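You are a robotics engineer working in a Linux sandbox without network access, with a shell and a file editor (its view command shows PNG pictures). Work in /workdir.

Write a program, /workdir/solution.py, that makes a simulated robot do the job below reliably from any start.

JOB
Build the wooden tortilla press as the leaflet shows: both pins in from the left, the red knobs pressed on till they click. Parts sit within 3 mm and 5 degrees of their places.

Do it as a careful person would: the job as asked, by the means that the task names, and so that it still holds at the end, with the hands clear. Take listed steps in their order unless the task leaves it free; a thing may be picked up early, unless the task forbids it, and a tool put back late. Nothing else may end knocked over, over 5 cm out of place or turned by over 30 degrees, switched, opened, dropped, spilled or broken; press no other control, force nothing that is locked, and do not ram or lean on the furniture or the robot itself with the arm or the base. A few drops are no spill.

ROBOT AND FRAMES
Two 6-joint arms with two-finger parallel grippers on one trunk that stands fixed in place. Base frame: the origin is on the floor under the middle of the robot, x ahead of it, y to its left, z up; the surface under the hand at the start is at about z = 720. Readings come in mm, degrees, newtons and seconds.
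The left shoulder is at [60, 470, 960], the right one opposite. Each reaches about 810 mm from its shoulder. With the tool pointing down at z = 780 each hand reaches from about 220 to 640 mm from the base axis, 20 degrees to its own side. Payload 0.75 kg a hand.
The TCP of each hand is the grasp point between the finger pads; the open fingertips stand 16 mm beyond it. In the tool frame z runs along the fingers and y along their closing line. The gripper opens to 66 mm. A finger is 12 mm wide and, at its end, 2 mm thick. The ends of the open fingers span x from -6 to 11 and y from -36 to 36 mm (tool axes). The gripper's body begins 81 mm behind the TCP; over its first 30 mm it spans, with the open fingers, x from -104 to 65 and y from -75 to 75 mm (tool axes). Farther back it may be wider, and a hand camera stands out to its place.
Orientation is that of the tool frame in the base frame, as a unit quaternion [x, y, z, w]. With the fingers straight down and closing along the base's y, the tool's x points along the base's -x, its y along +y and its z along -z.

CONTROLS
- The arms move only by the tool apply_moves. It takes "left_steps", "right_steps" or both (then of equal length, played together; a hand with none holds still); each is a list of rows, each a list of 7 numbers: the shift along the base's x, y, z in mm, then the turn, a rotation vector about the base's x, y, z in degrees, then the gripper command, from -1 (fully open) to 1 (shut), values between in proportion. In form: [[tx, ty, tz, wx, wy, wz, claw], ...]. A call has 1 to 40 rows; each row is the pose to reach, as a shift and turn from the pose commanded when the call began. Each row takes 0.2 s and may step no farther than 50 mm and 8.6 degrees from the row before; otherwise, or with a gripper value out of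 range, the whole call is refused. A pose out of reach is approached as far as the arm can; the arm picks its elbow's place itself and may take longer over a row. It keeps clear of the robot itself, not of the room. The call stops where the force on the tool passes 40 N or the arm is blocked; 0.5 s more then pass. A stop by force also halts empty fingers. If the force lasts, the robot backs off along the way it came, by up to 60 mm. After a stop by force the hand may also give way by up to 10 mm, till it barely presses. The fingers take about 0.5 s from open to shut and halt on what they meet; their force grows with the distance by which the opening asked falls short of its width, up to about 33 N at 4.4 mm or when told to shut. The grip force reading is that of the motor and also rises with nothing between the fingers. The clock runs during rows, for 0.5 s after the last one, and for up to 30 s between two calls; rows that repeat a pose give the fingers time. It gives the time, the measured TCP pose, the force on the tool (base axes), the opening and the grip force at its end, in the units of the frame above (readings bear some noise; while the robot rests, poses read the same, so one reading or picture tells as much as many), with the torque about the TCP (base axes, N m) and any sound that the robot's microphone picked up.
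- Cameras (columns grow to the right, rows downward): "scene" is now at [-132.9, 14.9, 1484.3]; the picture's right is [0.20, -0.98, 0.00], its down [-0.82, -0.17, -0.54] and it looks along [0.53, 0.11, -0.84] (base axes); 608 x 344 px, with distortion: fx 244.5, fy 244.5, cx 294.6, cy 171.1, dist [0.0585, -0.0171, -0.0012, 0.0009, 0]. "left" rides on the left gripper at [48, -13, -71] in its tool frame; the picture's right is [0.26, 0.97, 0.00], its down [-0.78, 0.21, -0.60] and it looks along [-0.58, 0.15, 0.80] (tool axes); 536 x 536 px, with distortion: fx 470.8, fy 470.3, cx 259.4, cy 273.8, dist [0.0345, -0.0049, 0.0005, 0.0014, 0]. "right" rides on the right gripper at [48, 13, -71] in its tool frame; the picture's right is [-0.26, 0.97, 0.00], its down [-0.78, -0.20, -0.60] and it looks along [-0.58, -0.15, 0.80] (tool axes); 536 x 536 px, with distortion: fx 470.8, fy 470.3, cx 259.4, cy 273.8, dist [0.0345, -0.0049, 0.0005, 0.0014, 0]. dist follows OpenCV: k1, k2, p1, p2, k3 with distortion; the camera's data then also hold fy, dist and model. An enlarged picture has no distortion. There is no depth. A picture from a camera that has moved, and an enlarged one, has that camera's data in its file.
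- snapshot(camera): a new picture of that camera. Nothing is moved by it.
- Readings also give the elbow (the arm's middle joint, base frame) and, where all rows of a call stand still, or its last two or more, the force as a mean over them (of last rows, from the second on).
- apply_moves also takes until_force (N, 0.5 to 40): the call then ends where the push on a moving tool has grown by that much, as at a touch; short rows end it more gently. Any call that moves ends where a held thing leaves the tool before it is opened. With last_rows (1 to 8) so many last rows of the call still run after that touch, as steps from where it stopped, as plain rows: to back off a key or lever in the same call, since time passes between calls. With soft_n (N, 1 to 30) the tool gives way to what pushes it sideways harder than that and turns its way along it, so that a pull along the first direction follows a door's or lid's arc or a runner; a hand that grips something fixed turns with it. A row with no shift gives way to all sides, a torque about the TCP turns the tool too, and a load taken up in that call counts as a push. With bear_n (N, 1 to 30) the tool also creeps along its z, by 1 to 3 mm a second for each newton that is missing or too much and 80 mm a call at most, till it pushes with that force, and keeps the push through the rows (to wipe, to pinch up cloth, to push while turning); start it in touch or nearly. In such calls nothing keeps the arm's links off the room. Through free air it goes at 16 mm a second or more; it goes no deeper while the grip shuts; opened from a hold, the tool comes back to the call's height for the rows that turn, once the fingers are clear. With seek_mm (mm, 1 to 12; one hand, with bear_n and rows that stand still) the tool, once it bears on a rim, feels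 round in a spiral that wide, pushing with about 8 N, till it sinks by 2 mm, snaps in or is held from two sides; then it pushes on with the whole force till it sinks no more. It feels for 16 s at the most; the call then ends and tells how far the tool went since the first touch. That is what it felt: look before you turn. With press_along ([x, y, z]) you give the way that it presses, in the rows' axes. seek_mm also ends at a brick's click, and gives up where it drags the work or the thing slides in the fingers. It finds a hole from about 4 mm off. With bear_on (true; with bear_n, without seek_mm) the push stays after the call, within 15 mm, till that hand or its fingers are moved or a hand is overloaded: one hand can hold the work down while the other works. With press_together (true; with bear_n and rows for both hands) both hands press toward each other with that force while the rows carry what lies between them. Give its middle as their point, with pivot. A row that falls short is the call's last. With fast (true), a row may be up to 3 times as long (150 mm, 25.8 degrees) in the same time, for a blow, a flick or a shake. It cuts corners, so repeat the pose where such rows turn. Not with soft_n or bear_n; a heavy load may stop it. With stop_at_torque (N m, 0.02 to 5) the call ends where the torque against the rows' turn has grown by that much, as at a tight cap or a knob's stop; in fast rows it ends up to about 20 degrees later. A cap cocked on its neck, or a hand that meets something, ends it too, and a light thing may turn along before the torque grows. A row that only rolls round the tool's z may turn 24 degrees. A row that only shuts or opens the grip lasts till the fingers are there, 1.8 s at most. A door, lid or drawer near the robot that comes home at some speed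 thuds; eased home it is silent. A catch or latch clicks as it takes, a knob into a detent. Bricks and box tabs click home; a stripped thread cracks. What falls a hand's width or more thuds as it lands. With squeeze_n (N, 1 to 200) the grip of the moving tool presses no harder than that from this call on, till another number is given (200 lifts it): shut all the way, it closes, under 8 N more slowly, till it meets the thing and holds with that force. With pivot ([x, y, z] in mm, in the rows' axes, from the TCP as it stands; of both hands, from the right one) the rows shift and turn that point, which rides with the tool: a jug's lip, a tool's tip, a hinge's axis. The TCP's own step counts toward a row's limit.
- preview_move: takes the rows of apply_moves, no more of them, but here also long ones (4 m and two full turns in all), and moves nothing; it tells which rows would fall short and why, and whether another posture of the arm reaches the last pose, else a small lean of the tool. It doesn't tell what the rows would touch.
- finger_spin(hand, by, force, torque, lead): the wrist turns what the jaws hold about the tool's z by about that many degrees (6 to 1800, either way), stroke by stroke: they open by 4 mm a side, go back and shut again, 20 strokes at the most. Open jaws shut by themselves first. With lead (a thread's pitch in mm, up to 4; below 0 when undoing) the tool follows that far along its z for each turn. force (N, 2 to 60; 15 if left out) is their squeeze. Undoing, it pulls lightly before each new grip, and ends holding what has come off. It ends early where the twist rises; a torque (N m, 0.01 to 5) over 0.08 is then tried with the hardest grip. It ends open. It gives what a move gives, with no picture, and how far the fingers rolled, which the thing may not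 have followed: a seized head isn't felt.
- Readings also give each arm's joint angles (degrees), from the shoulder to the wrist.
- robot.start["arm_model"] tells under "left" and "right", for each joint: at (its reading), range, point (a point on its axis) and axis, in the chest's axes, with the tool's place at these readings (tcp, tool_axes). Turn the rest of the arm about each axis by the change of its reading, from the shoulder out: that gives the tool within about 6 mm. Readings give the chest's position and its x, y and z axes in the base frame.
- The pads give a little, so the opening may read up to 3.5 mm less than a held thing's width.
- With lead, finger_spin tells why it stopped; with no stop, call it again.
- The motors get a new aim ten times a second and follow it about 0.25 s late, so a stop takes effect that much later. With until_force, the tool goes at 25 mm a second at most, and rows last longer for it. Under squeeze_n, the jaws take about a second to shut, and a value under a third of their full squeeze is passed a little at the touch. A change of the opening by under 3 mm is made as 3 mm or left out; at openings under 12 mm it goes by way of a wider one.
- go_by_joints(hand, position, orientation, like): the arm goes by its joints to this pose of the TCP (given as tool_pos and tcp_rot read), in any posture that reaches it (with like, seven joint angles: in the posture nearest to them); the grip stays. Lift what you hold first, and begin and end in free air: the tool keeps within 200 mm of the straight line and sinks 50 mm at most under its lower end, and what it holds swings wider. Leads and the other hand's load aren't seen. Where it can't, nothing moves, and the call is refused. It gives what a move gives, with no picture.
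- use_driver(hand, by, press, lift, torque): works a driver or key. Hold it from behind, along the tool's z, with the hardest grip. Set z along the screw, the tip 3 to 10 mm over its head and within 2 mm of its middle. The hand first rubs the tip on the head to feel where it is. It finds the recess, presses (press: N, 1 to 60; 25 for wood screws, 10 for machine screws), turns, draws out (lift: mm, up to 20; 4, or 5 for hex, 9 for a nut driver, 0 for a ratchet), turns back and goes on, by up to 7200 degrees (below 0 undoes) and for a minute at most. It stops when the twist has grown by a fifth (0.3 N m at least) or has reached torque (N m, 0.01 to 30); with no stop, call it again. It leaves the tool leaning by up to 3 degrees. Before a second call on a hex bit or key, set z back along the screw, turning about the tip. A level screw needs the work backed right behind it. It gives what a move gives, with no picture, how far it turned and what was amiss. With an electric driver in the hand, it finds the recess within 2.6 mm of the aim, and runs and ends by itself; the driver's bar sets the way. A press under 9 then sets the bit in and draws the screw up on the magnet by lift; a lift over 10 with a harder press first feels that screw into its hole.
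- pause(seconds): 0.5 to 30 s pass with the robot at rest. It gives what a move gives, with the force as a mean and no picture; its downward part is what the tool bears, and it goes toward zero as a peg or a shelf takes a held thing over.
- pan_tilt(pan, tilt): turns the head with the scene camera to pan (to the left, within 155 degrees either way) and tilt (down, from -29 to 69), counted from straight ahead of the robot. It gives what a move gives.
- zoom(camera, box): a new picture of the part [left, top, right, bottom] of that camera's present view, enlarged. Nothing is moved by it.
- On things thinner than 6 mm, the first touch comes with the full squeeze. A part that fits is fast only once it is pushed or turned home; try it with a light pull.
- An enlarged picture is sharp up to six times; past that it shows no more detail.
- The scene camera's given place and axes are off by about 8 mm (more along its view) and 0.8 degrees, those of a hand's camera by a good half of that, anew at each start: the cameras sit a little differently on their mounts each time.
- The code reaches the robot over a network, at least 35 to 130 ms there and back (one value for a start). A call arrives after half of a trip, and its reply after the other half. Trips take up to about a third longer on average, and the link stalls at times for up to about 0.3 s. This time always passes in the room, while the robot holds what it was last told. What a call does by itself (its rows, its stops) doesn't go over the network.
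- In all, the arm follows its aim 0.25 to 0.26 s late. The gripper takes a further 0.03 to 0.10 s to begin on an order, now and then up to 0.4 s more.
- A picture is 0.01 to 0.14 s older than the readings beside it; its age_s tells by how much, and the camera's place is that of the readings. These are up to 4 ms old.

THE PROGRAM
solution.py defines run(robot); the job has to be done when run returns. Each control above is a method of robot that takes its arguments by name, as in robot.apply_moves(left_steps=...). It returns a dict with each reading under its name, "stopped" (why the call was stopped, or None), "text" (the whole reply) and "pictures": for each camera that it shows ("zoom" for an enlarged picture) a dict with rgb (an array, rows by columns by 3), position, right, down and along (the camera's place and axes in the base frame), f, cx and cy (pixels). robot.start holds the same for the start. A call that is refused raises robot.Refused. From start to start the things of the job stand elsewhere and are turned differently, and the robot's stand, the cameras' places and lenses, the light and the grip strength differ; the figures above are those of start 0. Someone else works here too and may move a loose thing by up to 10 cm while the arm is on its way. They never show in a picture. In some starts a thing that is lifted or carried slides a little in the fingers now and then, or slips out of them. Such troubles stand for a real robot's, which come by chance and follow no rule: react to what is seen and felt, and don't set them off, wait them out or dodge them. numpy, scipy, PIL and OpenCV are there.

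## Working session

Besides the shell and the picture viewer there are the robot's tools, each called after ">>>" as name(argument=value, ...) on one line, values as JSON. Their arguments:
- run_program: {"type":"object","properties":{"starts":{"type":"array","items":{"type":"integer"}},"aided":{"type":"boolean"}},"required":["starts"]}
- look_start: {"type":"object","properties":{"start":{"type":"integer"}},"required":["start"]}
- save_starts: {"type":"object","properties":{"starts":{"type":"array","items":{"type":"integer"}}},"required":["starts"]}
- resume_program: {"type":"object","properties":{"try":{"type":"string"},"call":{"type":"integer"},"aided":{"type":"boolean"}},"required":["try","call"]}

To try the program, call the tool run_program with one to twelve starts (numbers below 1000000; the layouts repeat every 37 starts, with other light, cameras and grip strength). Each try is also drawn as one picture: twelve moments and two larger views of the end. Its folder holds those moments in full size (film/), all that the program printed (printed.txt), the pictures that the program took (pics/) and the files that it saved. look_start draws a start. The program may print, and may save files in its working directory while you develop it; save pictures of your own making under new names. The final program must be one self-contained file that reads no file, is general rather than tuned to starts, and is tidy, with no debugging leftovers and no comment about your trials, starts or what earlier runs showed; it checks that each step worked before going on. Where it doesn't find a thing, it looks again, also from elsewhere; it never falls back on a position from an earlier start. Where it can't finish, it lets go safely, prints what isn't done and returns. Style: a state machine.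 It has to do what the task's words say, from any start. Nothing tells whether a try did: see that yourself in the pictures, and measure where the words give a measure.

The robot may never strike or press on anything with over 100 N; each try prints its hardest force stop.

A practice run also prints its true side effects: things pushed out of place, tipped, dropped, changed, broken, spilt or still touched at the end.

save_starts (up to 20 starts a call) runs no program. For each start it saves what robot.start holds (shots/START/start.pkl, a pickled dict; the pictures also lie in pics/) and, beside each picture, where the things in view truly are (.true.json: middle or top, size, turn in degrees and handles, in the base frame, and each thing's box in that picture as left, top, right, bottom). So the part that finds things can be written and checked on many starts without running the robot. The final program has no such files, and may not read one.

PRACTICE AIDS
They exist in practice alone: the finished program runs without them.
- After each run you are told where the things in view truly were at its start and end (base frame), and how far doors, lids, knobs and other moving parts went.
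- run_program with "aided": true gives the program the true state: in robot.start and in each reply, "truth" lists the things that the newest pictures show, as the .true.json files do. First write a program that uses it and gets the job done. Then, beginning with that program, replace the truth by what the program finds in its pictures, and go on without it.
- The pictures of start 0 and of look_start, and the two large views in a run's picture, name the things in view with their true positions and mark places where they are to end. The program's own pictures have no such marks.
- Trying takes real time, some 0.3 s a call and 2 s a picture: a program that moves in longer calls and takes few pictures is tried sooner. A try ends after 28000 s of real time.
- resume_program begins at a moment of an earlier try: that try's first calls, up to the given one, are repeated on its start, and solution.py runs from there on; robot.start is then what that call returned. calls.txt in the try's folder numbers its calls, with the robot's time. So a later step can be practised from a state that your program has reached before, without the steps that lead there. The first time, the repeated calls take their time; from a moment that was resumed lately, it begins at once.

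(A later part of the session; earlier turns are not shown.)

```bash
cd /workdir; sed -n 1,420p src/h_job.py
```

```text
# ------------------------------------------------------------------------------------------------ the leaflet

class Mating(NamedTuple):
    """How a kind of part goes to its seat, in the base's axes."""
    hand: str  # the arm that usually does it
    way: np.ndarray  # the direction in which the part goes home
    nose: np.ndarray  # the point of the part that has to be right
    gates: list  # offsets from the seat, in free air, at which the part is lined up
    stages: list  # distances from the seat, in touch, at which the progress is checked
    stride: float = 6  # the longest push, which also limits the force where the part sticks
    slack: float = 1.5  # how far short of its seat the part may be let go


MATINGS = {"block": Mating("left", -Z, -TENON * Z, [36 * Z, 18 * Z], [8, 0]),
           "post": Mating("left", -Z, -TENON * Z, [36 * Z, 18 * Z], [8, 0]),
           "lid": Mating("right", -Z, LID_HOLE, [12 * X + 97 * Z, 50 * Z], [36, 17, 5, 0]),
           "bar": Mating("left", -Z, 0 * Z, [32 * Z, 13 * Z], [3, 0]),
           "lever": Mating("right", -Z, LEVER_HOLE, [58 * Z, 38 * Z], [18, 5, 0]),
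           "pin": Mating("left", -Y, -PIN_LENGTH * Y, [125 * Y, 103 * Y], [80, 52, 19, 0], 9.5, 6),
           "knob": Mating("right", Y, 0 * Y, [-33 * Y, -15 * Y], [5])}
# These parts lie flat on what is under them, and nothing but their pin fixes them lengthwise.
SLIDING = ("lid", "lever")
# They have hardly any play between their uprights, so they go in on a slant. For each: the angle, the middle of its
# underside between the uprights, and how far it is from its seat when that is level with their tops.
SLANTS = {"lid": (12, LID_HOLE - 10.6 * Z, 26.6), "lever": (18, LEVER_HOLE - 12 * Z, 28.0)}
# How far a seated part may give when it is touched: blocks and posts rock in their mortises.
PLAY = {**dict.fromkeys(("block", "post"), spread((0.15, 0.15, 0.25), (1.0, 0.6, 0.5))),
        **dict.fromkeys(SLIDING, spread((0.4, 0.3, 0.02), (0.02, 0.02, 0.2))),
        "bar": spread(0.12, 0.2), "knob": spread(0.12, 0.25)}
SIDEWAYS = spread(Y, X + Z)  # the part of that which the head's camera can judge by itself
# The point of a part that later parts have to meet.
MEETINGS = {"block": BLOCK_HOLE, "post": POST_HOLE, "lid": np.array([-25.0, 0, 38]), "lever": LEVER_HOLE, "pin": -PIN_LENGTH * Y}


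class Step(NamedTuple):
    """A step of the leaflet: where the part's origin belongs in the base's axes, and the steps whose parts guide it."""
    name: str
    kind: str
    place: tuple
    guides: tuple = ()


STEPS = [RIGHT_BLOCK := Step("right hinge block", "block", (100, -31.5, 0)),
         LEFT_BLOCK := Step("left hinge block", "block", (100, 31.5, 0)),
         RIGHT_POST := Step("right lever post", "post", (-100, -27.5, 0)),
         LEFT_POST := Step("left lever post", "post", (-100, 27.5, 0)),
         LID := Step("lid", "lid", (15.8, 0, 0), (RIGHT_BLOCK, LEFT_BLOCK)),
         HINGE_PIN := Step("hinge pin", "pin", (100, 42.5, 28.2), (LEFT_BLOCK, LID, RIGHT_BLOCK)),
         Step("hinge knob", "knob", (100, -44.7, 28.2), (HINGE_PIN,)),
         Step("pressure bar", "bar", (-9.3, 0, 45.2), (LID,)),
         LEVER := Step("lever", "lever", (1, 0, 64.2), (RIGHT_POST, LEFT_POST)),
         LEVER_PIN := Step("lever pin", "pin", (-100, 42.5, 64.5), (LEFT_POST, LEVER, RIGHT_POST)),
         LEVER_KNOB := Step("lever knob", "knob", (-100, -44.7, 64.5), (LEVER_PIN,))]


# ------------------------------------------------------------------------------------------------ the job

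DRAWN_EDGE = 255.0  # the base's near edge comes this far toward the robot
ATTEMPTS = 8
# Where on the table, in the board's axes, a missing part is searched for, and how far forward and inward the camera looks.
REGIONS = [(20, 330, 10), (0, -220, 10), (-200, 170, 0), (-200, -170, 0), (-60, 0, 20), (-190, 400, 0), (-190, -400, 0)]
SIGHTS = [(0.45, 0.35), (0.15, 0.7), (0.7, 0.1)]


class State(enum.Enum):
    SURVEY = enum.auto()
    DRAW_BASE = enum.auto()
    NEXT_STEP = enum.auto()
    PICK = enum.auto()
    SET_ASIDE = enum.auto()
    MATE = enum.auto()
    PUSH_HOME = enum.auto()
    RETURN_BASE = enum.auto()
    TRUE_UP = enum.auto()
    LET_GO = enum.auto()
    REPORT = enum.auto()
    DONE = enum.auto()


class Job:
    """The state machine. Each state is a method that does its work, checks it, and names the next state."""

    def __init__(self, robot):
        self.rig = Rig(robot)
        self.bench, self.belief = Bench(self.rig), self.rig.belief
        self.base = self.bench.base
        self.state, self.step, self.arm = State.SURVEY, STEPS[0], self.rig.left
        self.placed, self.clicked, self.attempts = {}, set(), {}
        self.eyes, self.exits, self.missed, self.slack = [], {}, set(), 0.0

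    def run(self):
        # For each state: its work, the state to go on with after trouble, and the one to go on with when it is given up.
        table = {State.SURVEY: (self.survey, State.SURVEY, State.REPORT),
                 State.DRAW_BASE: (self.draw_base, State.DRAW_BASE, State.RETURN_BASE),
                 State.NEXT_STEP: (self.next_step, State.NEXT_STEP, State.LET_GO),
                 State.PICK: (self.pick, State.NEXT_STEP, State.LET_GO),
                 State.SET_ASIDE: (self.set_aside, State.NEXT_STEP, State.LET_GO),
                 State.MATE: (self.mate, State.NEXT_STEP, State.LET_GO),
                 State.PUSH_HOME: (self.push_home, State.NEXT_STEP, State.LET_GO),
                 State.LET_GO: (self.let_go, State.LET_GO, State.RETURN_BASE),
                 State.RETURN_BASE: (self.return_base, State.RETURN_BASE, State.TRUE_UP),
                 State.TRUE_UP: (self.true_up, State.TRUE_UP, State.REPORT),
                 State.REPORT: (self.report, State.REPORT, State.DONE)}
        while self.state is not State.DONE:
            work, retry, give_up = table[self.state]
            key = (self.state, self.step)
            self.attempts[key] = self.attempts.get(key, 0) + 1
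            if self.attempts[key] > ATTEMPTS * {State.NEXT_STEP: 3, State.RETURN_BASE: 3}.get(self.state, 1):
                self.state = give_up
                continue
            try:
                self.state = work()
            except Exception as trouble:
                print(f"{self.state.name.lower()} ({self.step.name}): {trouble}")
                self.state = retry
            self.withdraw()

    # ---------------------------------------------------------------- looking

    def look(self, at, arms=None, width=260):
        """Looks at a spot with the head and with the hands. Gives the views and the share of each body's edges found."""
        views = [self.rig.shoot(arm, at, width) for arm in (None, *(self.eyes if arms is None else arms))]
        return views, self.bench.fit(views)

    def loosen_press(self, moved):
        self.belief.loosen(self.base, moved * spread((1, 1, 0.15), (0.1, 0.2, 0.4)))
        for step, part in self.placed.items():
            if step.kind == "pin":
                self.thread(step, part, 0, 0.4 * moved)
            else:
                self.belief.loosen(part, moved * PLAY[part.kind] * (1 if self.eyes else SIDEWAYS))

    def look_at_base(self, at, moved):
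        """Looks at a spot of the press, which may have been moved by some millimetres, or by more if the views do not fit."""
        self.loosen_press(moved)
        saved = self.belief.save()
        views, shares = self.look(at, width=300)
        for _ in range(2):
            if shares.get(self.base, 1) < 0.85:
                self.loosen_press(1.5)
                shares = self.bench.fit(views)
        if shares.get(self.base, 1) < 0.7:
            self.belief.restore(saved)
            shares = self.bench.find_base(views)
        pinned = {guide for step in self.placed if step.kind == "pin" for guide in step.guides}
        for step, part in self.placed.items():
            if shares.get(part, 1) < 0.45:
                self.belief.loosen(part, spread(1.5, 1.5))
            loose = step.kind not in ("pin", "knob") and step not in pinned
            if loose and shares.get(part, 1) < 0.6 and self.bench.merit(part, views, shares, 1) < -0.1:
                self.find_nearby(part, views)
        return views, shares

    def find_nearby(self, part, views):
        """Looks for a part close to where it was put. If it is not there, its step is to be done again."""
        if not self.bench.choose(part, views, [(part.pose, spread(4, 5), pose(part.middle))], part.parent, 0.35):
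            part.known, self.placed = False, {step: other for step, other in self.placed.items() if other is not part}
            raise Trouble(f"the {part.kind} is not where it was put")

    def watch(self, moved):
        """Looks at the part in the working hand and at what lies round it. Tells whether it is still held as it was."""
        arm, part = self.arm, self.arm.held
        self.check_hold(arm)
        before = part.local
        self.belief.loosen(part, (0.4 + moved) * spread((0.5, 0.1, 0.5), (0.15, 0.8, 0.15)), arm.pose)
        views, shares = self.look_at_base(carry(part.pose, MATINGS[part.kind].nose), moved)
        threaded = part.kind == "pin" and apart(part.pose, self.seat(self.step))[0] < 75
        if shares.get(part, 0) < 0.85 and not threaded and not self.bench.find_in_hand(arm, views, shares):
            raise Trouble(f"the {part.kind} is not to be seen in the hand")
        distance, angle = mismatch(part.kind, before, part.local)
        return distance < 6 and angle < 7

    def check_hold(self, arm):
        if arm.held and abs(arm.gap + 1.5 - arm.grasp.width) > 4.5:
            part, arm.held = arm.held, None
            self.belief.put(part, self.bench.board, part.pose, spread(1, 1))
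            part.known = False
            raise Trouble(f"the {part.kind} has slipped from the fingers")

    def search(self, parts, centre, radius, sights):
        """Looks at a region from one side after another, till the parts are found."""
        arm = self.rig.left if centre[1] > self.bench.board.at[1] else self.rig.right
        self.rig.park(self.rig.other(arm))
        for forward_share, inward_share in sights:
            if (T := self.rig.vantage(arm, centre, (forward_share, -inward_share * arm.side, -1), 380)) is None:
                continue
            self.rig.travel(arm, T)
            views, _ = self.look(centre, [arm], 350)
            self.find(parts, views, centre, radius)
            if all(part.known for part in parts):
                return

    def find(self, parts, views, centre, radius):
        for part in parts:
            part.known = part.known or self.bench.find_in_stock(part, views)
        for part in parts:
            part.known = part.known or self.bench.find_in_stock(part, views) or self.bench.find(part, views, centre, radius)

    def follow_up(self, views, shares, wanted):
        """Searches for loose parts that are not where they were. Tells whether all is as it was."""
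        same = True
        for part in self.bench.parts:
            amiss = shares.get(part, 0) < 0.65 if part is wanted else shares.get(part, 1) < 0.25
            if amiss and part.root is self.rig.room and part not in self.placed.values():
                before = part.pose
                distance, angle = mismatch(part.kind, before, part.pose) if self.bench.find_again(part, views) else (np.inf, 0)
                same = same and distance < 4 and angle < 5
        return same

    def locate(self):
        """The parts that could serve the present step.

        A part that has gone missing is searched for where it was, so that no hand runs into it; if the step needs it, all over.
        """
        parts = [part for part in self.bench.parts if part.kind == self.step.kind and part not in self.placed.values()]
        mating, seat, board = MATINGS[self.step.kind], self.seat(self.step), self.bench.board.pose
        for part in self.bench.parts:
            if not part.known and part in parts and mismatch(part.kind, part.pose, seat)[0] < length(mating.gates[0]) + 30:
                views, _ = self.look_at_base(seat[:3, 3], 1)
                guesses = [(seat @ pose(-depth * mating.way), spread(3, 3), seat) for depth in range(0, int(length(mating.gates[-1])), 8)]
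                self.bench.choose(part, views, guesses, self.base, 0.45)
            if part.known:
                self.missed.discard(part)
            elif part in parts or part not in self.missed:
                self.missed.add(part)
                self.search([part], np.r_[part.middle[:2], board[2, 3] + 10], 170, SIGHTS)
        for centre in carry(board, REGIONS):
            if not any(part.known for part in parts):
                self.search(parts[:1], centre, 170, SIGHTS[:2])
        near = [part for part in parts if part.known and mismatch(part.kind, part.pose, seat)[0] < 30]
        return near or [part for part in parts if part.known]

    # ---------------------------------------------------------------- seats

    def seat(self, step, guides=None):
        """The pose that a step's part should have, given where the parts that guide it truly are."""
        offset, guides = np.zeros(3), [guide for guide in guides or step.guides if guide in self.placed]
        for guide in guides:
            offset += (carry(self.placed[guide].local, MEETINGS[guide.kind]) - MEETINGS[guide.kind] - guide.place) / len(guides)
        return self.base.pose @ pose(step.place + offset * (1, step.kind != "pin", 1))

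    def misfit(self, step, part):
        """How far a part is short of its seat, how far its nose is beside it, and by how much the part is turned."""
        mating, seat = MATINGS[step.kind], self.seat(step)
        points = np.array([SHAPES[step.kind].middle, mating.nose])
        middle, nose = points - carry(inv(seat) @ part.pose, points)
        return middle @ mating.way, length(np.cross(nose, mating.way)), mismatch(part.kind, part.pose, seat)[1]

    def sits(self, step, part, tolerance):
        short, aside, angle = self.misfit(step, part)
        if step.kind in ("pin", "knob"):
            return short < tolerance if step.kind == "pin" else step in self.clicked
        return abs(short) < tolerance and aside < tolerance and angle < 4.5

    def thread(self, step, pin, on, doubt):
        """Notes that a pin lies in its holes and has gone further by `on`, which adds to the doubt about its depth."""
        T = self.seat(step) @ pose((self.misfit(step, pin)[0] - on) * Y - 0.5 * Z)
        doubt = np.sqrt(doubt**2 + self.belief.doubt(pin, self.base, pin.at)[1, 1])
        self.belief.put(pin, self.base, T, spread((0.5, doubt, 0.4), 0.4), T @ pose(-42.5 * Y))

    def berth(self):
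        """Where the hand needs room to hold the step's part: at its seat, but a pin's head meets a leaning upright sooner."""
        if self.step.kind != "pin":
            return self.seat(self.step)
        guide = self.step.guides[0]
        lean = carry(self.placed[guide].local, MEETINGS[guide.kind] + 15 * Z)[1] - guide.place[1]
        return self.seat(self.step) @ pose(max(lean, 0) * Y)

    def gates(self):
        return [self.base.pose[:3, :3] @ gate for gate in MATINGS[self.step.kind].gates]

    def way(self, kind):
        return self.base.pose[:3, :3] @ MATINGS[kind].way

    # ---------------------------------------------------------------- getting clear

    def withdraw(self, *arms):
        """Takes hands out of tight places by the ways noted for them, opening those that hold nothing."""
        for arm in arms or list(self.exits):
            opening, poses = self.exits.pop(arm, (None, []))
            try:
                self.check_hold(arm)
            except Trouble as trouble:
                print(trouble)
            try:
                if opening and not arm.held and arm.opening < opening - 1:
                    self.rig.grip(arm, opening)
                if poses:
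                    self.rig.follow(arm, *poses, step=8)
            except (Trouble, self.rig.robot.Refused) as trouble:
                print(f"drawing back: {trouble}")

    def release(self, stance, part, parent):
        """Lets go of a part and draws back. Unless its place has been noted for sure, it is looked for where it was let go."""
        arm, doubtful = stance.arm, part.parent is stance.arm.tool
        back = standoff(part.kind, inv(part.pose) @ arm.pose)
        if doubtful:
            self.belief.put(part, parent, part.pose, spread(1.0, 1.5), pose(part.middle))
        arm.held, self.exits[arm] = None, (stance.opening, [arm.pose @ pose(-back * Z)])
        self.withdraw(arm)
        views, shares = self.look_at_base(part.middle, 0.5)
        if doubtful and self.bench.merit(part, views, shares) < 0.35:
            self.find_nearby(part, views)

    def set_fingers(self, body, points, way, ahead=0 * X, keep_off=()):
        """Sets shut fingers on a body, ready to push along `way`; `points` gives each arm's point in the body's axes.

        Two hands keep to their own sides of a screen thought between them.
        """
        relative, spot = {}, carry(body.pose, list(points.values())).mean(axis=0)
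        for arm, point in points.items():
            screen = [("screen", pose(spot, (90 - 90 * arm.side) * Z))] * (len(points) - 1)
            T = touching(self.rig, arm, body, carry(body.pose, point), way, ahead, [*keep_off, *screen])
            relative[arm], arm.opening = inv(body.pose) @ T, 0
            self.rig.travel(arm, shifted(T, 45 * Z - 7 * way))
            self.eyes = [*dict.fromkeys([*self.eyes, arm])]
        self.look_at_base(spot, 0.3)
        for arm in points:
            T = body.pose @ relative[arm]
            self.note_exit(arm, T, way)
            self.rig.follow(arm, shifted(T, -6 * way), step=8)
            self.rig.settle(arm, shifted(T, -5 * way), way=way)
        self.look_at_base(spot, 0.3)
        self.rig.press({arm: (body.pose @ relative[arm], FINGERTIP, way) for arm in points}, 0, 1)

    def note_exit(self, arm, T, way):
        self.exits[arm] = (None, [shifted(T, -6 * way), shifted(T, 45 * Z - 7 * way)])

    def shove(self, moves, way, first, most):
        """Pushes on with the fingers that are set, each by its shift. Gives the shifts that were made."""
        before = {arm: carry(arm.pose, FINGERTIP) for arm in moves}
        self.rig.press({arm: (shifted(arm.pose, by), FINGERTIP, way) for arm, by in moves.items()}, first, most, 0.5)
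        for arm in moves:
            self.note_exit(arm, arm.pose, way)
        return {arm: carry(arm.pose, FINGERTIP) - before[arm] for arm in moves}

    # ---------------------------------------------------------------- the states

    def survey(self):
        """Finds the board and the parts, and how the cameras sit on the hands."""
        rig, bench = self.rig, self.bench
        attempt = self.attempts[self.state, self.step] - 1
        rig.anchor()
        rig.move({arm: arm.swing(arm.q, inverse(arm.side, PARK[arm.name])) for arm in rig.arms})
        rig.turn_head((0, 10, -10)[attempt % 3], 52 - 3 * (attempt // 3))
        if self.look(bench.board.at, [], 650)[1].get(bench.board, 0) < 0.4:
            raise Trouble("the board is not to be seen")
        views = [rig.shoot(None, carry(bench.board.pose, (0, -230, 10)), 330)]
        for arm in rig.arms:
            sight = (0.5 - 0.15 * (attempt % 3), -(0.4 - 0.2 * (attempt % 2)) * arm.side, -1)
            T = rig.vantage(arm, carry(bench.board.pose, (-20, (160 - 10 * attempt) * arm.side, 10)), sight, 360)
            rig.travel(arm, T if T is not None else PARK[arm.name])
        for arm in rig.arms:
            views.append(rig.shoot(arm))
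            arm.sighted = arm.sighted or rig.fit_camera_mount(arm, views[-1])
            if not arm.sighted:
                raise Trouble(f"the {arm.name} camera does not show its fingers well")
        saved = self.belief.save()
        found = self.belief.fit(views, bench.things + rig.left.fingers + rig.right.fingers, (1.3, 0.5, 0.2))
        if min(found.get((view, self.base), (0, 0))[1] for view in views[1:]) < 0.8:
            self.belief.restore(saved)
            raise Trouble("the hands' pictures do not match the board")
        for side, centre in ((-1, (0, -230, 10)), (1, (20, 340, 20))):
            parts = [part for part in bench.parts if SIDES[MATINGS[part.kind].hand] == side]
            for part in parts:
                part.known = part.known or (side < 0 and bench.find_in_stock(part, views))
            if not all(part.known for part in parts):
                self.search(parts, carry(bench.board.pose, centre), 185, SIGHTS)
        return State.DRAW_BASE

    def draw_base(self):
        """Pinches the wall between a near mortise and the base's edge, lifts it over the brackets and draws it near."""
        rig, bench, board = self.rig, self.bench, self.bench.board
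        goal = DRAWN_EDGE + 120 - board.at[0]
        if bench.along < goal + 15:
            return State.NEXT_STEP
        options = []
        for arm, lean in itertools.product(rig.arms, (0, 4, 8, 12, 17)):
            wall, rotation = np.array([-113.75, (28 - lean / 6) * arm.side, -9.5]), pointing(-90 * arm.side, lean)
            grasp = shifted(rotation, wall - carry(rotation, FINGERTIP))
            options.append((arm.strain(self.base.pose @ grasp) + lean / 12, arm, wall, grasp))
        _, arm, wall, grasp = min(options, key=lambda option: option[0])
        rig.park(rig.other(arm))
        self.eyes, arm.opening = [arm], 21.5
        rig.travel(arm, self.base.pose @ shifted(grasp, 45 * Z))
        for height in (45, 16):
            rig.settle(arm, self.base.pose @ shifted(grasp, height * Z), tolerance=1.5)
            self.look_at_base(carry(self.base.pose, wall), 0)
        rig.settle(arm, self.base.pose @ shifted(grasp, 13 * Z), tolerance=0.7, way=Z)
        self.exits[arm] = (21.5, [shifted(arm.pose, 25 * Z)])
        if rig.press({arm: (self.base.pose @ grasp, FINGERTIP, -Z)}, 0, 2) > 3:
            raise Trouble("the finger does not go into the mortise")
        rig.grip(arm, 0)
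        if not 8 < arm.gap < 16:
            raise Trouble("the fingers have missed the base")
        level, poses = board.at[2] + BRACKET_HEIGHT + BASE_THICKNESS + wall[2], []
        for along in np.linspace(min(bench.along, -2), goal, 12):
            spot = carry(board.pose @ resting_base(along), wall)
            height = max(spot[2] + np.interp(along, (-112, 0), (1, 5)), level)
            poses.append(pose(np.r_[spot[:2], height], np.interp(along, (-112, 0), (1.5, 3)) * Y) @ shifted(grasp, -wall))
        try:
            start = carry(arm.pose, FINGERTIP)
            lifted = shifted(poses[0], start + (carry(poses[0], FINGERTIP) - start) * Z + X - carry(poses[0], FINGERTIP))
            if rig.press({arm: (lifted, FINGERTIP, Z)}, 4, 16, 2) > 4:
                spot = start
            else:
                rig.move({arm: arm.line(*poses[1:], step=7)}, {arm: (FINGERTIP, 3 * Z - 2 * X)})
                spot = carry(board.pose @ resting_base(carry(inv(board.pose) @ arm.pose, FINGERTIP)[0] + 116), wall)
            rig.press({arm: (shifted(arm.pose, (spot - carry(arm.pose, FINGERTIP)) * Z), FINGERTIP, -Z)}, -2, 1, 2)
        finally:
            self.exits[arm] = (21.5, [shifted(arm.pose, 14 * Z), shifted(arm.pose, (10, 0, 50))])
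            tip = carry(inv(board.pose) @ arm.pose, FINGERTIP)
            T = shifted(board.pose @ resting_base(tip[0] + 116), (tip[1] - wall[1]) * Y)
            self.belief.put(self.base, board, T, spread((3, 3, 1), (0.5, 1, 2)))
        self.withdraw()
        self.look_at_base(self.base.at, 0)
        return State.DRAW_BASE
```

```bash
cd /workdir; sed -n 421,831p src/h_job.py
```

```text
    def next_step(self):
        """Goes through the leaflet to the first step that is not done. The latest part must suit the one to come."""
        self.eyes = []
        for step in STEPS:
            self.step = step
            if step not in self.placed:
                self.arm = next((arm for arm in self.rig.arms if arm.held and arm.held.kind == step.kind), None)
                return State.MATE if self.arm else State.PICK
            latest = step == list(self.placed)[-1]
            if not self.sits(step, self.placed[step], 2.8):
                if step.kind == "pin" or (step.kind == "knob" and self.misfit(step, self.placed[step])[1] < 6):
                    return State.PUSH_HOME
                if latest:
                    del self.placed[step]
                    return State.NEXT_STEP
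        return State.RETURN_BASE

    def plan(self, parts):
        """The part to take and the stance in which to take it: straight to its seat if that is easy, else by a rest."""
        mating, options = MATINGS[self.step.kind], []
        usual = [arm for arm in self.rig.arms if arm.name == mating.hand and not arm.held]
        for arms in (usual, [arm for arm in self.rig.arms if not arm.held]):
            for part in parts:
                planner = Planner(self.rig, self.bench, part)
                stocked = any(length(part.at - carry(self.bench.board.pose, place)) < 5 for place in STOCK[part.kind])
                fixed = part.parent is self.base or (stocked and part.kind in ("block", "post", "pin", "knob"))
                picks = planner.stances(arms, part.pose, LIFTS, SKEWS[:1] if fixed else SKEWS, least=0.6)
                places = planner.stances(arms, self.berth(), self.gates())
                options.append((*planner.direct(picks, places, mating.nose, self.way(part.kind)), part))
                if arms is not usual:
                    cost, pick, _ = planner.staged(picks.values(), places.values())
                    options.append((cost + 3, pick, part))
            cost, stance, part = min(options, key=lambda option: option[0])
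            if cost < 12:
                break
        if cost == np.inf:
            for part in parts:
                part.known = False
            raise Trouble(f"no grasp suits the {self.step.kind}")
        return part, stance

    def pick(self):
        """Takes the step's part and lifts it."""
        rig, parts = self.rig, self.locate()
        if not parts:
            raise Trouble(f"no {self.step.kind} is to be found")
        if parts[0].parent is self.base and self.step.kind != "pin" and self.sits(self.step, parts[0], 2):
            self.placed[self.step] = parts[0]
            return State.NEXT_STEP
        part, stance = self.plan(parts)
        planned, arm = part.pose, stance.arm
        relative = inv(planned) @ stance.tool
        back = pose(-standoff(part.kind, relative) * Z)
        rig.park(rig.other(arm))
        self.arm, self.eyes, arm.opening = arm, [arm], stance.opening
        rig.travel(arm, stance.tool @ back)
        self.belief.loosen(part, spread((0.7, 0.7, 0.1), (0.1, 0.1, 1)), pose(part.middle))
        views, shares = self.look(part.middle, width=300)
        if not self.follow_up(views, shares, part) or mismatch(part.kind, planned, part.pose)[0] > 8:
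            return State.PICK
        T = part.pose @ relative
        self.exits[arm] = (stance.opening, [T @ back])
        rig.settle(arm, T @ back, tolerance=1.5, way=T[:3, 2])
        rig.follow(arm, T @ pose(-3 * Z), step=7)
        rig.settle(arm, T)
        rig.grip(arm, 0)
        if abs(arm.gap + 1.5 - stance.grasp.width) > 4.5:
            raise Trouble(f"the fingers have missed the {part.kind}")
        self.take(part, stance.grasp.pose)
        arm.grasp = stance.grasp
        arm.unsettle(1)
        self.exits[arm] = (stance.opening, [shifted(arm.pose, lift) for lift in LIFTS[::-1]])
        self.withdraw()
        return State.MATE if arm.held else State.NEXT_STEP

    def take(self, part, grasp):
        """Notes that the working hand holds a part, with the tool at about this pose in the part's axes."""
        arm = self.arm
        self.belief.put(part, arm.tool, arm.pose @ inv(grasp), spread((1.8, 0.3, 1.8), (0.7, 2.5, 0.7)), arm.pose @ pose(8 * Z))
        arm.held = part

    def held_grasp(self):
        return Grasp(inv(self.arm.held.local), self.arm.grasp.width)

    def set_aside(self):
        """Sets the held part down on the table, in a pose from which a better grasp can be had."""
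        rig, arm, part = self.rig, self.arm, self.arm.held
        planner = Planner(rig, self.bench, part)
        places = planner.stances(rig.arms, self.berth(), self.gates()) if part.kind == self.step.kind else {}
        hold = [Stance(0.0, arm, self.held_grasp(), part.pose, arm.pose, 0.0)]
        rest = planner.staged(hold, places.values())[2] or planner.staged(hold, [])[2]
        if rest is None:
            raise Trouble(f"there is no place to set the {part.kind} down")
        rig.park(rig.other(arm))
        self.eyes, spot = [arm], inv(self.bench.board.pose) @ rest.part
        rig.travel(arm, shifted(rest.tool, LIFTS[0]))
        for height in (LIFTS[0], 10 * Z):
            rig.settle(arm, shifted(self.bench.board.pose @ spot, height) @ inv(part.local), tolerance=1.5)
            self.watch(0)
        self.exits[arm] = (rest.opening, [shifted(arm.pose, 30 * Z)])
        rig.press({arm: (shifted(self.bench.board.pose @ spot, -3 * Z) @ inv(part.local), FINGERTIP, -Z)}, 0, 2)
        self.release(rest, part, self.bench.board)
        return State.NEXT_STEP

    def mate(self):
        """Carries the held part to its seat, lines it up, presses it in by stages and lets go."""
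        rig, step, arm, part = self.rig, self.step, self.arm, self.arm.held
        mating, self.eyes = MATINGS[step.kind], [arm]
        rig.park(rig.other(arm))
        self.watch(0)
        stance = Planner(rig, self.bench, part).stance(arm, self.held_grasp(), self.berth(), self.gates(), least=0.2)
        if stance is None:
            return State.SET_ASIDE
        self.take(part, inv(self.berth()) @ stance.tool)

        def goal(offset):
            """The tool's pose, the nose and the way. A pin is steered by the hole that it has to enter next."""
            ahead = step.guides[np.digitize(offset[1], (79, 51))] if step.kind == "pin" else None
            T = self.seat(step, ahead and [ahead]) @ pose(offset) @ inv(part.local)
            return T, carry(part.local, mating.nose), self.way(step.kind)

        if step.kind == "knob":
            self.touch_pin(step.guides[0])
        if step.kind == "pin":
            self.back_upright(step, stance)
        if step.kind in SLIDING:
            self.post_watcher(stance)
        rig.travel(arm, goal(mating.gates[0])[0])
        for gate in mating.gates:
            for _ in range(4):
                T, nose, way = goal(gate)
                rig.settle(arm, T, nose, 2.5 if gate is mating.gates[0] else 1.0, way)
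                self.exits[arm] = (stance.opening, [goal(mating.gates[0])[0]])
                if not self.watch(0):
                    return State.MATE
                if apart(T, goal(gate)[0])[0] < (8 if gate is mating.gates[0] else 2.0):
                    break
        T, nose, way = goal(mating.gates[-1])
        rig.settle(arm, T, nose, 0.6, way)
        rig.heard = ""
        for depth in mating.stages:
            self.exits[arm] = (stance.opening, [goal(gate)[0] for gate in mating.gates[::-1]])
            if step.kind in SLANTS and depth < SLANTS[step.kind][2] < self.misfit(step, part)[0]:
                self.edge_in()
            self.insert(goal, depth)
            if depth and step.kind in SLIDING:
                rig.settle(arm, *goal(depth * Z)[:2], 0.6, way if depth > 25 else self.way("pin"), free=False)
        if step.kind == "knob":
            self.snap_knob(part, lambda: goal(0 * Z))
        if step.kind in SLIDING:
            self.trim(stance)
        if step.kind == "pin":
            self.thread(step, part, 0, 1)
        self.placed[step] = part
        self.release(stance, part, self.placed[step.guides[0]] if step.kind == "knob" else self.base)
        return State.NEXT_STEP

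    def edge_in(self):
        """Dips one lower edge of the held part between the uprights, leans on the one beside it, and sinks as it rolls level."""
        rig, arm, part = self.rig, self.arm, self.arm.held
        angle, pivot, height = SLANTS[part.kind]

        def goal(aside, up, slant=angle):
            T = pose(pivot + (0, aside * arm.side, height + up), -slant * arm.side * X) @ pose(-pivot)
            return self.seat(self.step) @ T @ inv(part.local), carry(part.local, pivot)

        rig.follow(arm, goal(-3, 10)[0], step=8)
        rig.settle(arm, *goal(-3, 10), free=False)
        if not self.watch(0.3):
            raise Trouble(f"the {part.kind} has shifted in the fingers")
        for aside, up in ((-3, -0.5), (2.5, -0.5), (2, -4.5)):
            rig.settle(arm, *goal(aside, up), 0.8, free=False)
        rig.move({arm: arm.line(goal(1, -10, 0)[0], step=5)}, {arm: ()})

    def insert(self, goal, depth):
        """Presses the held part on to a stage. Where it sticks, it is eased back, lined up again and rubbed round."""
        rig, arm, mating = self.rig, self.arm, MATINGS[self.step.kind]
        for radius in (0, 0, 2, 3.5):
            if radius:
                _, nose, way = goal(0 * Z)
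                rig.move({arm: arm.circling(nose, way, radius)}, {arm: (nose, 4 * way)})
            short = self.misfit(self.step, arm.held)[0]
            for stop in np.linspace(short, depth, 2 + int(max(short - depth, 0) / mating.stride))[1:]:
                if rig.press({arm: goal(-stop * mating.way)}, 1, 4) > 3:
                    break
            if not self.watch(1):
                raise Trouble(f"the {self.step.kind} has shifted in the fingers")
            short = self.misfit(self.step, arm.held)[0]
            if short < depth + (2.5 if depth else mating.slack):
                return
            T, nose, way = goal(-(short + 1.5) * mating.way)
            rig.move({arm: arm.correction(T, nose, 0.6)}, {arm: (nose, 0 * Z)})
        raise Trouble(f"the {self.step.kind} does not go in")

    def trim(self, stance):
        """Lets the part lie, looks whether its hole lines up, and slides it along with a fresh pinch till it does."""
        rig, arm, part = self.rig, self.arm, self.arm.held
        offset, grasp, arm.held = inv(self.seat(self.step)) @ part.pose, inv(part.local), None
        for _ in range(4):
            flat = self.seat(self.step) @ pose(offset[:3, 3] * (1, 1, 0), turn_of(offset) * Z)
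            self.belief.put(part, self.base, flat, spread((2, 1, 0.15), (0.1, 0.1, 0.8)))
            rig.grip(arm, stance.opening)
            self.look_at_base(carry(part.pose, MATINGS[part.kind].nose), 0.5)
            offset = inv(self.seat(self.step)) @ part.pose
            if abs(offset[0, 3]) < 0.8 and abs(part.local[1, 3]) < 1.8:
                return
            rig.settle(arm, shifted(part.pose @ grasp, 1.5 * Z))
            rig.grip(arm, 0)
            aside = (inv(self.base.pose) @ arm.pose @ inv(grasp))[1, 3]
            rig.settle(arm, shifted(arm.pose, -self.base.pose[:3, :3] @ (offset[0, 3], aside, 0)), tolerance=0.4, free=False)
            offset[:2, 3] = 0
        self.belief.loosen(part, spread((2, 1, 0), (0, 0, 0.8)))

    def post_watcher(self, stance):
        """The working hand hides the lid or lever as it goes in, so the other hand's camera watches from the side."""
        arm, other, part = self.arm, self.rig.other(self.arm), self.arm.held
        pieces = [*hand_pieces(arm.name, stance.opening), (part.kind, part.local)]
        swept = [(kind, shifted(stance.tool, gate) @ T) for gate in (0 * Z, *self.gates()) for kind, T in pieces]
        spot = carry(self.seat(self.step), 0.6 * MATINGS[part.kind].nose + 12 * Z)
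        if other.held:
            return
        other.opening = WIDE_OPEN
        for distance in (270, 330, 400):
            if (T := self.rig.vantage(other, spot, (0.1, -other.side, -0.6), distance, swept)) is not None:
                self.rig.travel(other, T)
                self.eyes = [arm, other]
                return

    def back_upright(self, step, stance):
        """Sets the right fingers against the top of the block or post that a pin enters last, so that it cannot tip."""
        upright = self.placed[step.guides[-1]]
        point = MEETINGS[upright.kind] + (0, SHAPES[upright.kind].skin[:, 1].min(), 10)
        left_hand = [(kind, stance.tool @ T) for kind, T in hand_pieces("left", stance.opening)]
        self.set_fingers(upright, {self.rig.right: point}, -self.way("pin"), keep_off=left_hand)
        self.loosen_press(1)
        self.eyes = [self.arm]

    def touch_pin(self, step):
        """Sets the left fingers on a pin's head and pushes the pin home; they stay there."""
        self.set_fingers(self.placed[step], {self.rig.left: PIN_HEAD * Y}, self.way("pin"))
        self.push_pin(step)

    def push_pin(self, step):
        """Pushes a pin home with the left fingers, which are on its head."""
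        pin, way, arm = self.placed[step], self.way("pin"), self.rig.left
        for _ in range(8):
            short = max(self.misfit(step, pin)[0], 0)
            made = self.shove({arm: min(short + 1.2, 15) * way}, way, 1.5, 5)[arm] @ way
            self.thread(step, pin, min(made, short), 1 + abs(made) / 3)
            self.look_at_base(pin.at, 1.5)
            if self.misfit(step, pin)[0] < 1.3:
                return
        raise Trouble("the pin does not go home")

    def snap_knob(self, knob, goal):
        """Presses knob and pin together, harder and harder, till the knob is heard to take."""
        rig, left, right = self.rig, self.rig.left, self.rig.right
        pin, backing, way = self.placed[self.step.guides[0]], left.q, self.way("knob")
        for force in (4, 9, 14, 18, 22, 26, 30, 34):
            T, nose, _ = goal()
            done = rig.move({right: right.correction(T, nose, 3), left: [backing]}, {right: (nose, force * way), left: (FINGERTIP, -force * way)})
            if "snap" in rig.heard or "click" in rig.heard:
                self.clicked.add(self.step)
                self.belief.put(knob, pin, self.seat(self.step), spread(0.3, 0.4))
                self.placed[self.step], right.held = knob, None
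            if self.step in self.clicked or not done:
                break
        rig.move({right: [right.q], left: [left.q]}, {right: (), left: ()})
        self.thread(self.step.guides[0], pin, 0, 1.5)

    def push_home(self):
        """Pushes a pin, or a knob on its pin, the rest of the way with shut fingers."""
        step, part, right = self.step, self.placed[self.step], self.rig.right
        self.rig.park(right)
        self.touch_pin(step if step.kind == "pin" else step.guides[0])
        if step.kind == "knob" and step not in self.clicked:
            self.rig.heard = ""
            self.set_fingers(part, {right: -KNOB_LENGTH * Y}, self.way("knob"))
            T = shifted(right.pose, self.misfit(step, part)[0] * self.way("knob"))
            self.belief.loosen(part, spread((0.3, 3, 0.3), 1))
            self.snap_knob(part, lambda: (T, FINGERTIP, None))
            self.withdraw(right)
            self.look_at_base(part.at, 1)
        return State.NEXT_STEP

    def let_go(self):
        """The job cannot be finished: what the hands hold is set down."""
        self.arm = next((arm for arm in self.rig.arms if arm.held), None)
        if self.arm is None:
            return State.RETURN_BASE
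        self.set_aside()
        return State.LET_GO

    def return_base(self):
        """Slides the base home with two fingertips on its near face, and nudges it sideways where a bracket is in its way.

        Each nudge leaves more slack for the next decision, and each push that stalls leaves less, so neither goes on for ever.
        """
        rig, bench = self.rig, self.bench
        self.eyes = []
        rig.park(*rig.arms)
        self.look_at_board(0.3)
        if bench.base_is_home:
            return State.TRUE_UP
        if hitch := bench.hitch(self.slack):
            end, aim = hitch
            self.slack, side = max(self.slack + 1, 0), np.sign(bench.base_ends[end, 1] - aim)
            self.nudge(self.base, ((-60, 55)[end], 85 * side, -13), side, lambda: bench.base_ends[end, 1] - aim, 9)
            return State.RETURN_BASE
        # The near edge lies on the table at first. When the base tips on to the board, the fingers have to be set anew.
        edge = bench.base_ends[0, 2]
        low, height = (True, 8) if edge < -3 else (False, 21)
        points = {arm: np.array([-120, 78 * arm.side, height - edge - BASE_THICKNESS]) for arm in rig.arms}
        self.set_fingers(self.base, points, X, (-bench.along - 110 * low) * X)
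        self.eyes, touches = [], dict.fromkeys(points, -np.inf)
        for _ in TRACK:
            before, (stop, ends) = bench.along, bench.course()
            self.slide_base(points, touches, height, stop, ends)
            if low and stop > -130:
                break
            self.look_at_board(0.3)
            stalled = bench.along - before < 0.3 * (stop - before)
            self.slack = min(self.slack, 0) - 1.5 if stalled else 0.0
            if stalled or bench.base_is_home or bench.hitch(self.slack):
                break
        self.belief.loosen(self.base, spread((1, 1, 2), (0.5, 1, 0.5)))
        return State.RETURN_BASE

    def look_at_board(self, moved):
        """The board is not fixed, and a push on the base may move it."""
        board = self.bench.board
        self.belief.loosen(board, spread((1.3, 1.3, 0), (0, 0, 0.2)))
        self.rig.look([self.rig.shoot(None, board.at, 560)], [board])
        self.look_at_base(self.base.at, moved)

    def slide_base(self, points, touches, height, stop, ends):
        """Pushes the base on to a stage of its course, with the fingertips at a height.

        `touches` keeps how far each fingertip has ever come in the base's axes; one that is short of that has lost touch.
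        """
        board, (near, far) = self.bench.board, ends
        course = pose((stop, (near + far) / 2, 0), (far - near) / 240 / DEGREE * Z) @ pose(-stop * X)
        target = shifted(board.pose @ course @ resting_base(min(stop, -2)), max(stop + 2, 0) * X)
        moves, gaps = {}, {}
        for arm, point in points.items():
            tip = carry(arm.pose, FINGERTIP)
            depth = carry(inv(self.base.pose), tip)[0]
            touches[arm] = max(touches[arm], depth)
            moves[arm], gaps[arm] = carry(target, point) - carry(self.base.pose, point), touches[arm] - depth
            moves[arm][2] = board.at[2] + height - tip[2]
        moves = {arm: move + min(gaps[arm] - min(gaps.values()), 6) * X for arm, move in moves.items()}
        lacking = np.mean([moves[arm] - made for arm, made in self.shove(moves, X, 1.5, 7).items()], axis=0)
        self.belief.put(self.base, board, shifted(target, -lacking[0] * X), spread((2.5, 2.5, 2), (0.5, 1.5, 1)))

    def nudge(self, body, point, side, error, most):
        """Pushes a body sideways at a point on its left (1) or right (-1), as long as that lessens an error."""
        arm, way = self.rig.left if side > 0 else self.rig.right, -side * Y
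        self.set_fingers(body, {arm: point}, way)
        errors, made = [np.inf, np.inf], 1.0
        while True:
            if body is self.base:
                self.belief.loosen(body, spread((0.5, 0.5 + made / 2, 1.5), (0.5, 0.7, 0.2 + made / 4)))
            self.look_at_board(0.3 if body is self.base else 2 + made / 2)
            errors.append(side * error())
            if not 0.45 < errors[-1] < errors[-3] - 0.3:
                return
            made = abs(self.shove({arm: min(0.65 * errors[-1], 5) * way}, way, most / 9, most)[arm] @ way)

    def true_up(self):
        """Posts and lever have play: nudges the lever's pin, and then the lever's middle, over the middle of the base."""
        self.eyes = []
        self.rig.park(*self.rig.arms)
        if LEVER_KNOB not in self.clicked:
            return State.REPORT
        for _ in range(2):
            self.look_at_board(2)
        lever, pin, knob = (self.placed[step] for step in (LEVER, LEVER_PIN, LEVER_KNOB))

        def lean():
            return np.mean([(inv(self.base.pose) @ part.pose)[1, 3] for part in (pin, knob)])

        if lean() > 1.7:
            self.nudge(pin, PIN_HEAD * Y, 1, lean, 5)
        elif lean() < -1.7:
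            self.nudge(knob, -KNOB_LENGTH * Y, -1, lean, 5)
        elif abs(lever.local[1, 3]) > 1.3:
            side = np.sign(lever.local[1, 3])
            self.nudge(lever, (0, 12 * side, 2), side, lambda: lever.local[1, 3], 3)
        else:
            return State.REPORT
        return State.TRUE_UP

    def report(self):
        """Takes the hands clear, has a last look, and says what is not done."""
        self.eyes = []
        self.rig.park(*self.rig.arms)
        self.look_at_board(1)
        undone = []
        for step in STEPS:
            place = self.base.pose @ pose(step.place)
            distance, angle = mismatch(step.kind, self.placed[step].pose, place) if step in self.placed else (np.inf, np.inf)
            if distance > 3 or angle > 5 or (step.kind == "knob" and step not in self.clicked):
                undone.append(step.name)
        if not self.bench.base_is_home:
            undone.append("base back in its brackets")
        print("Not done: " + ", ".join(undone) if undone else "The tortilla press is built.")
        return State.DONE


def run(robot):
    Job(robot).run()
```

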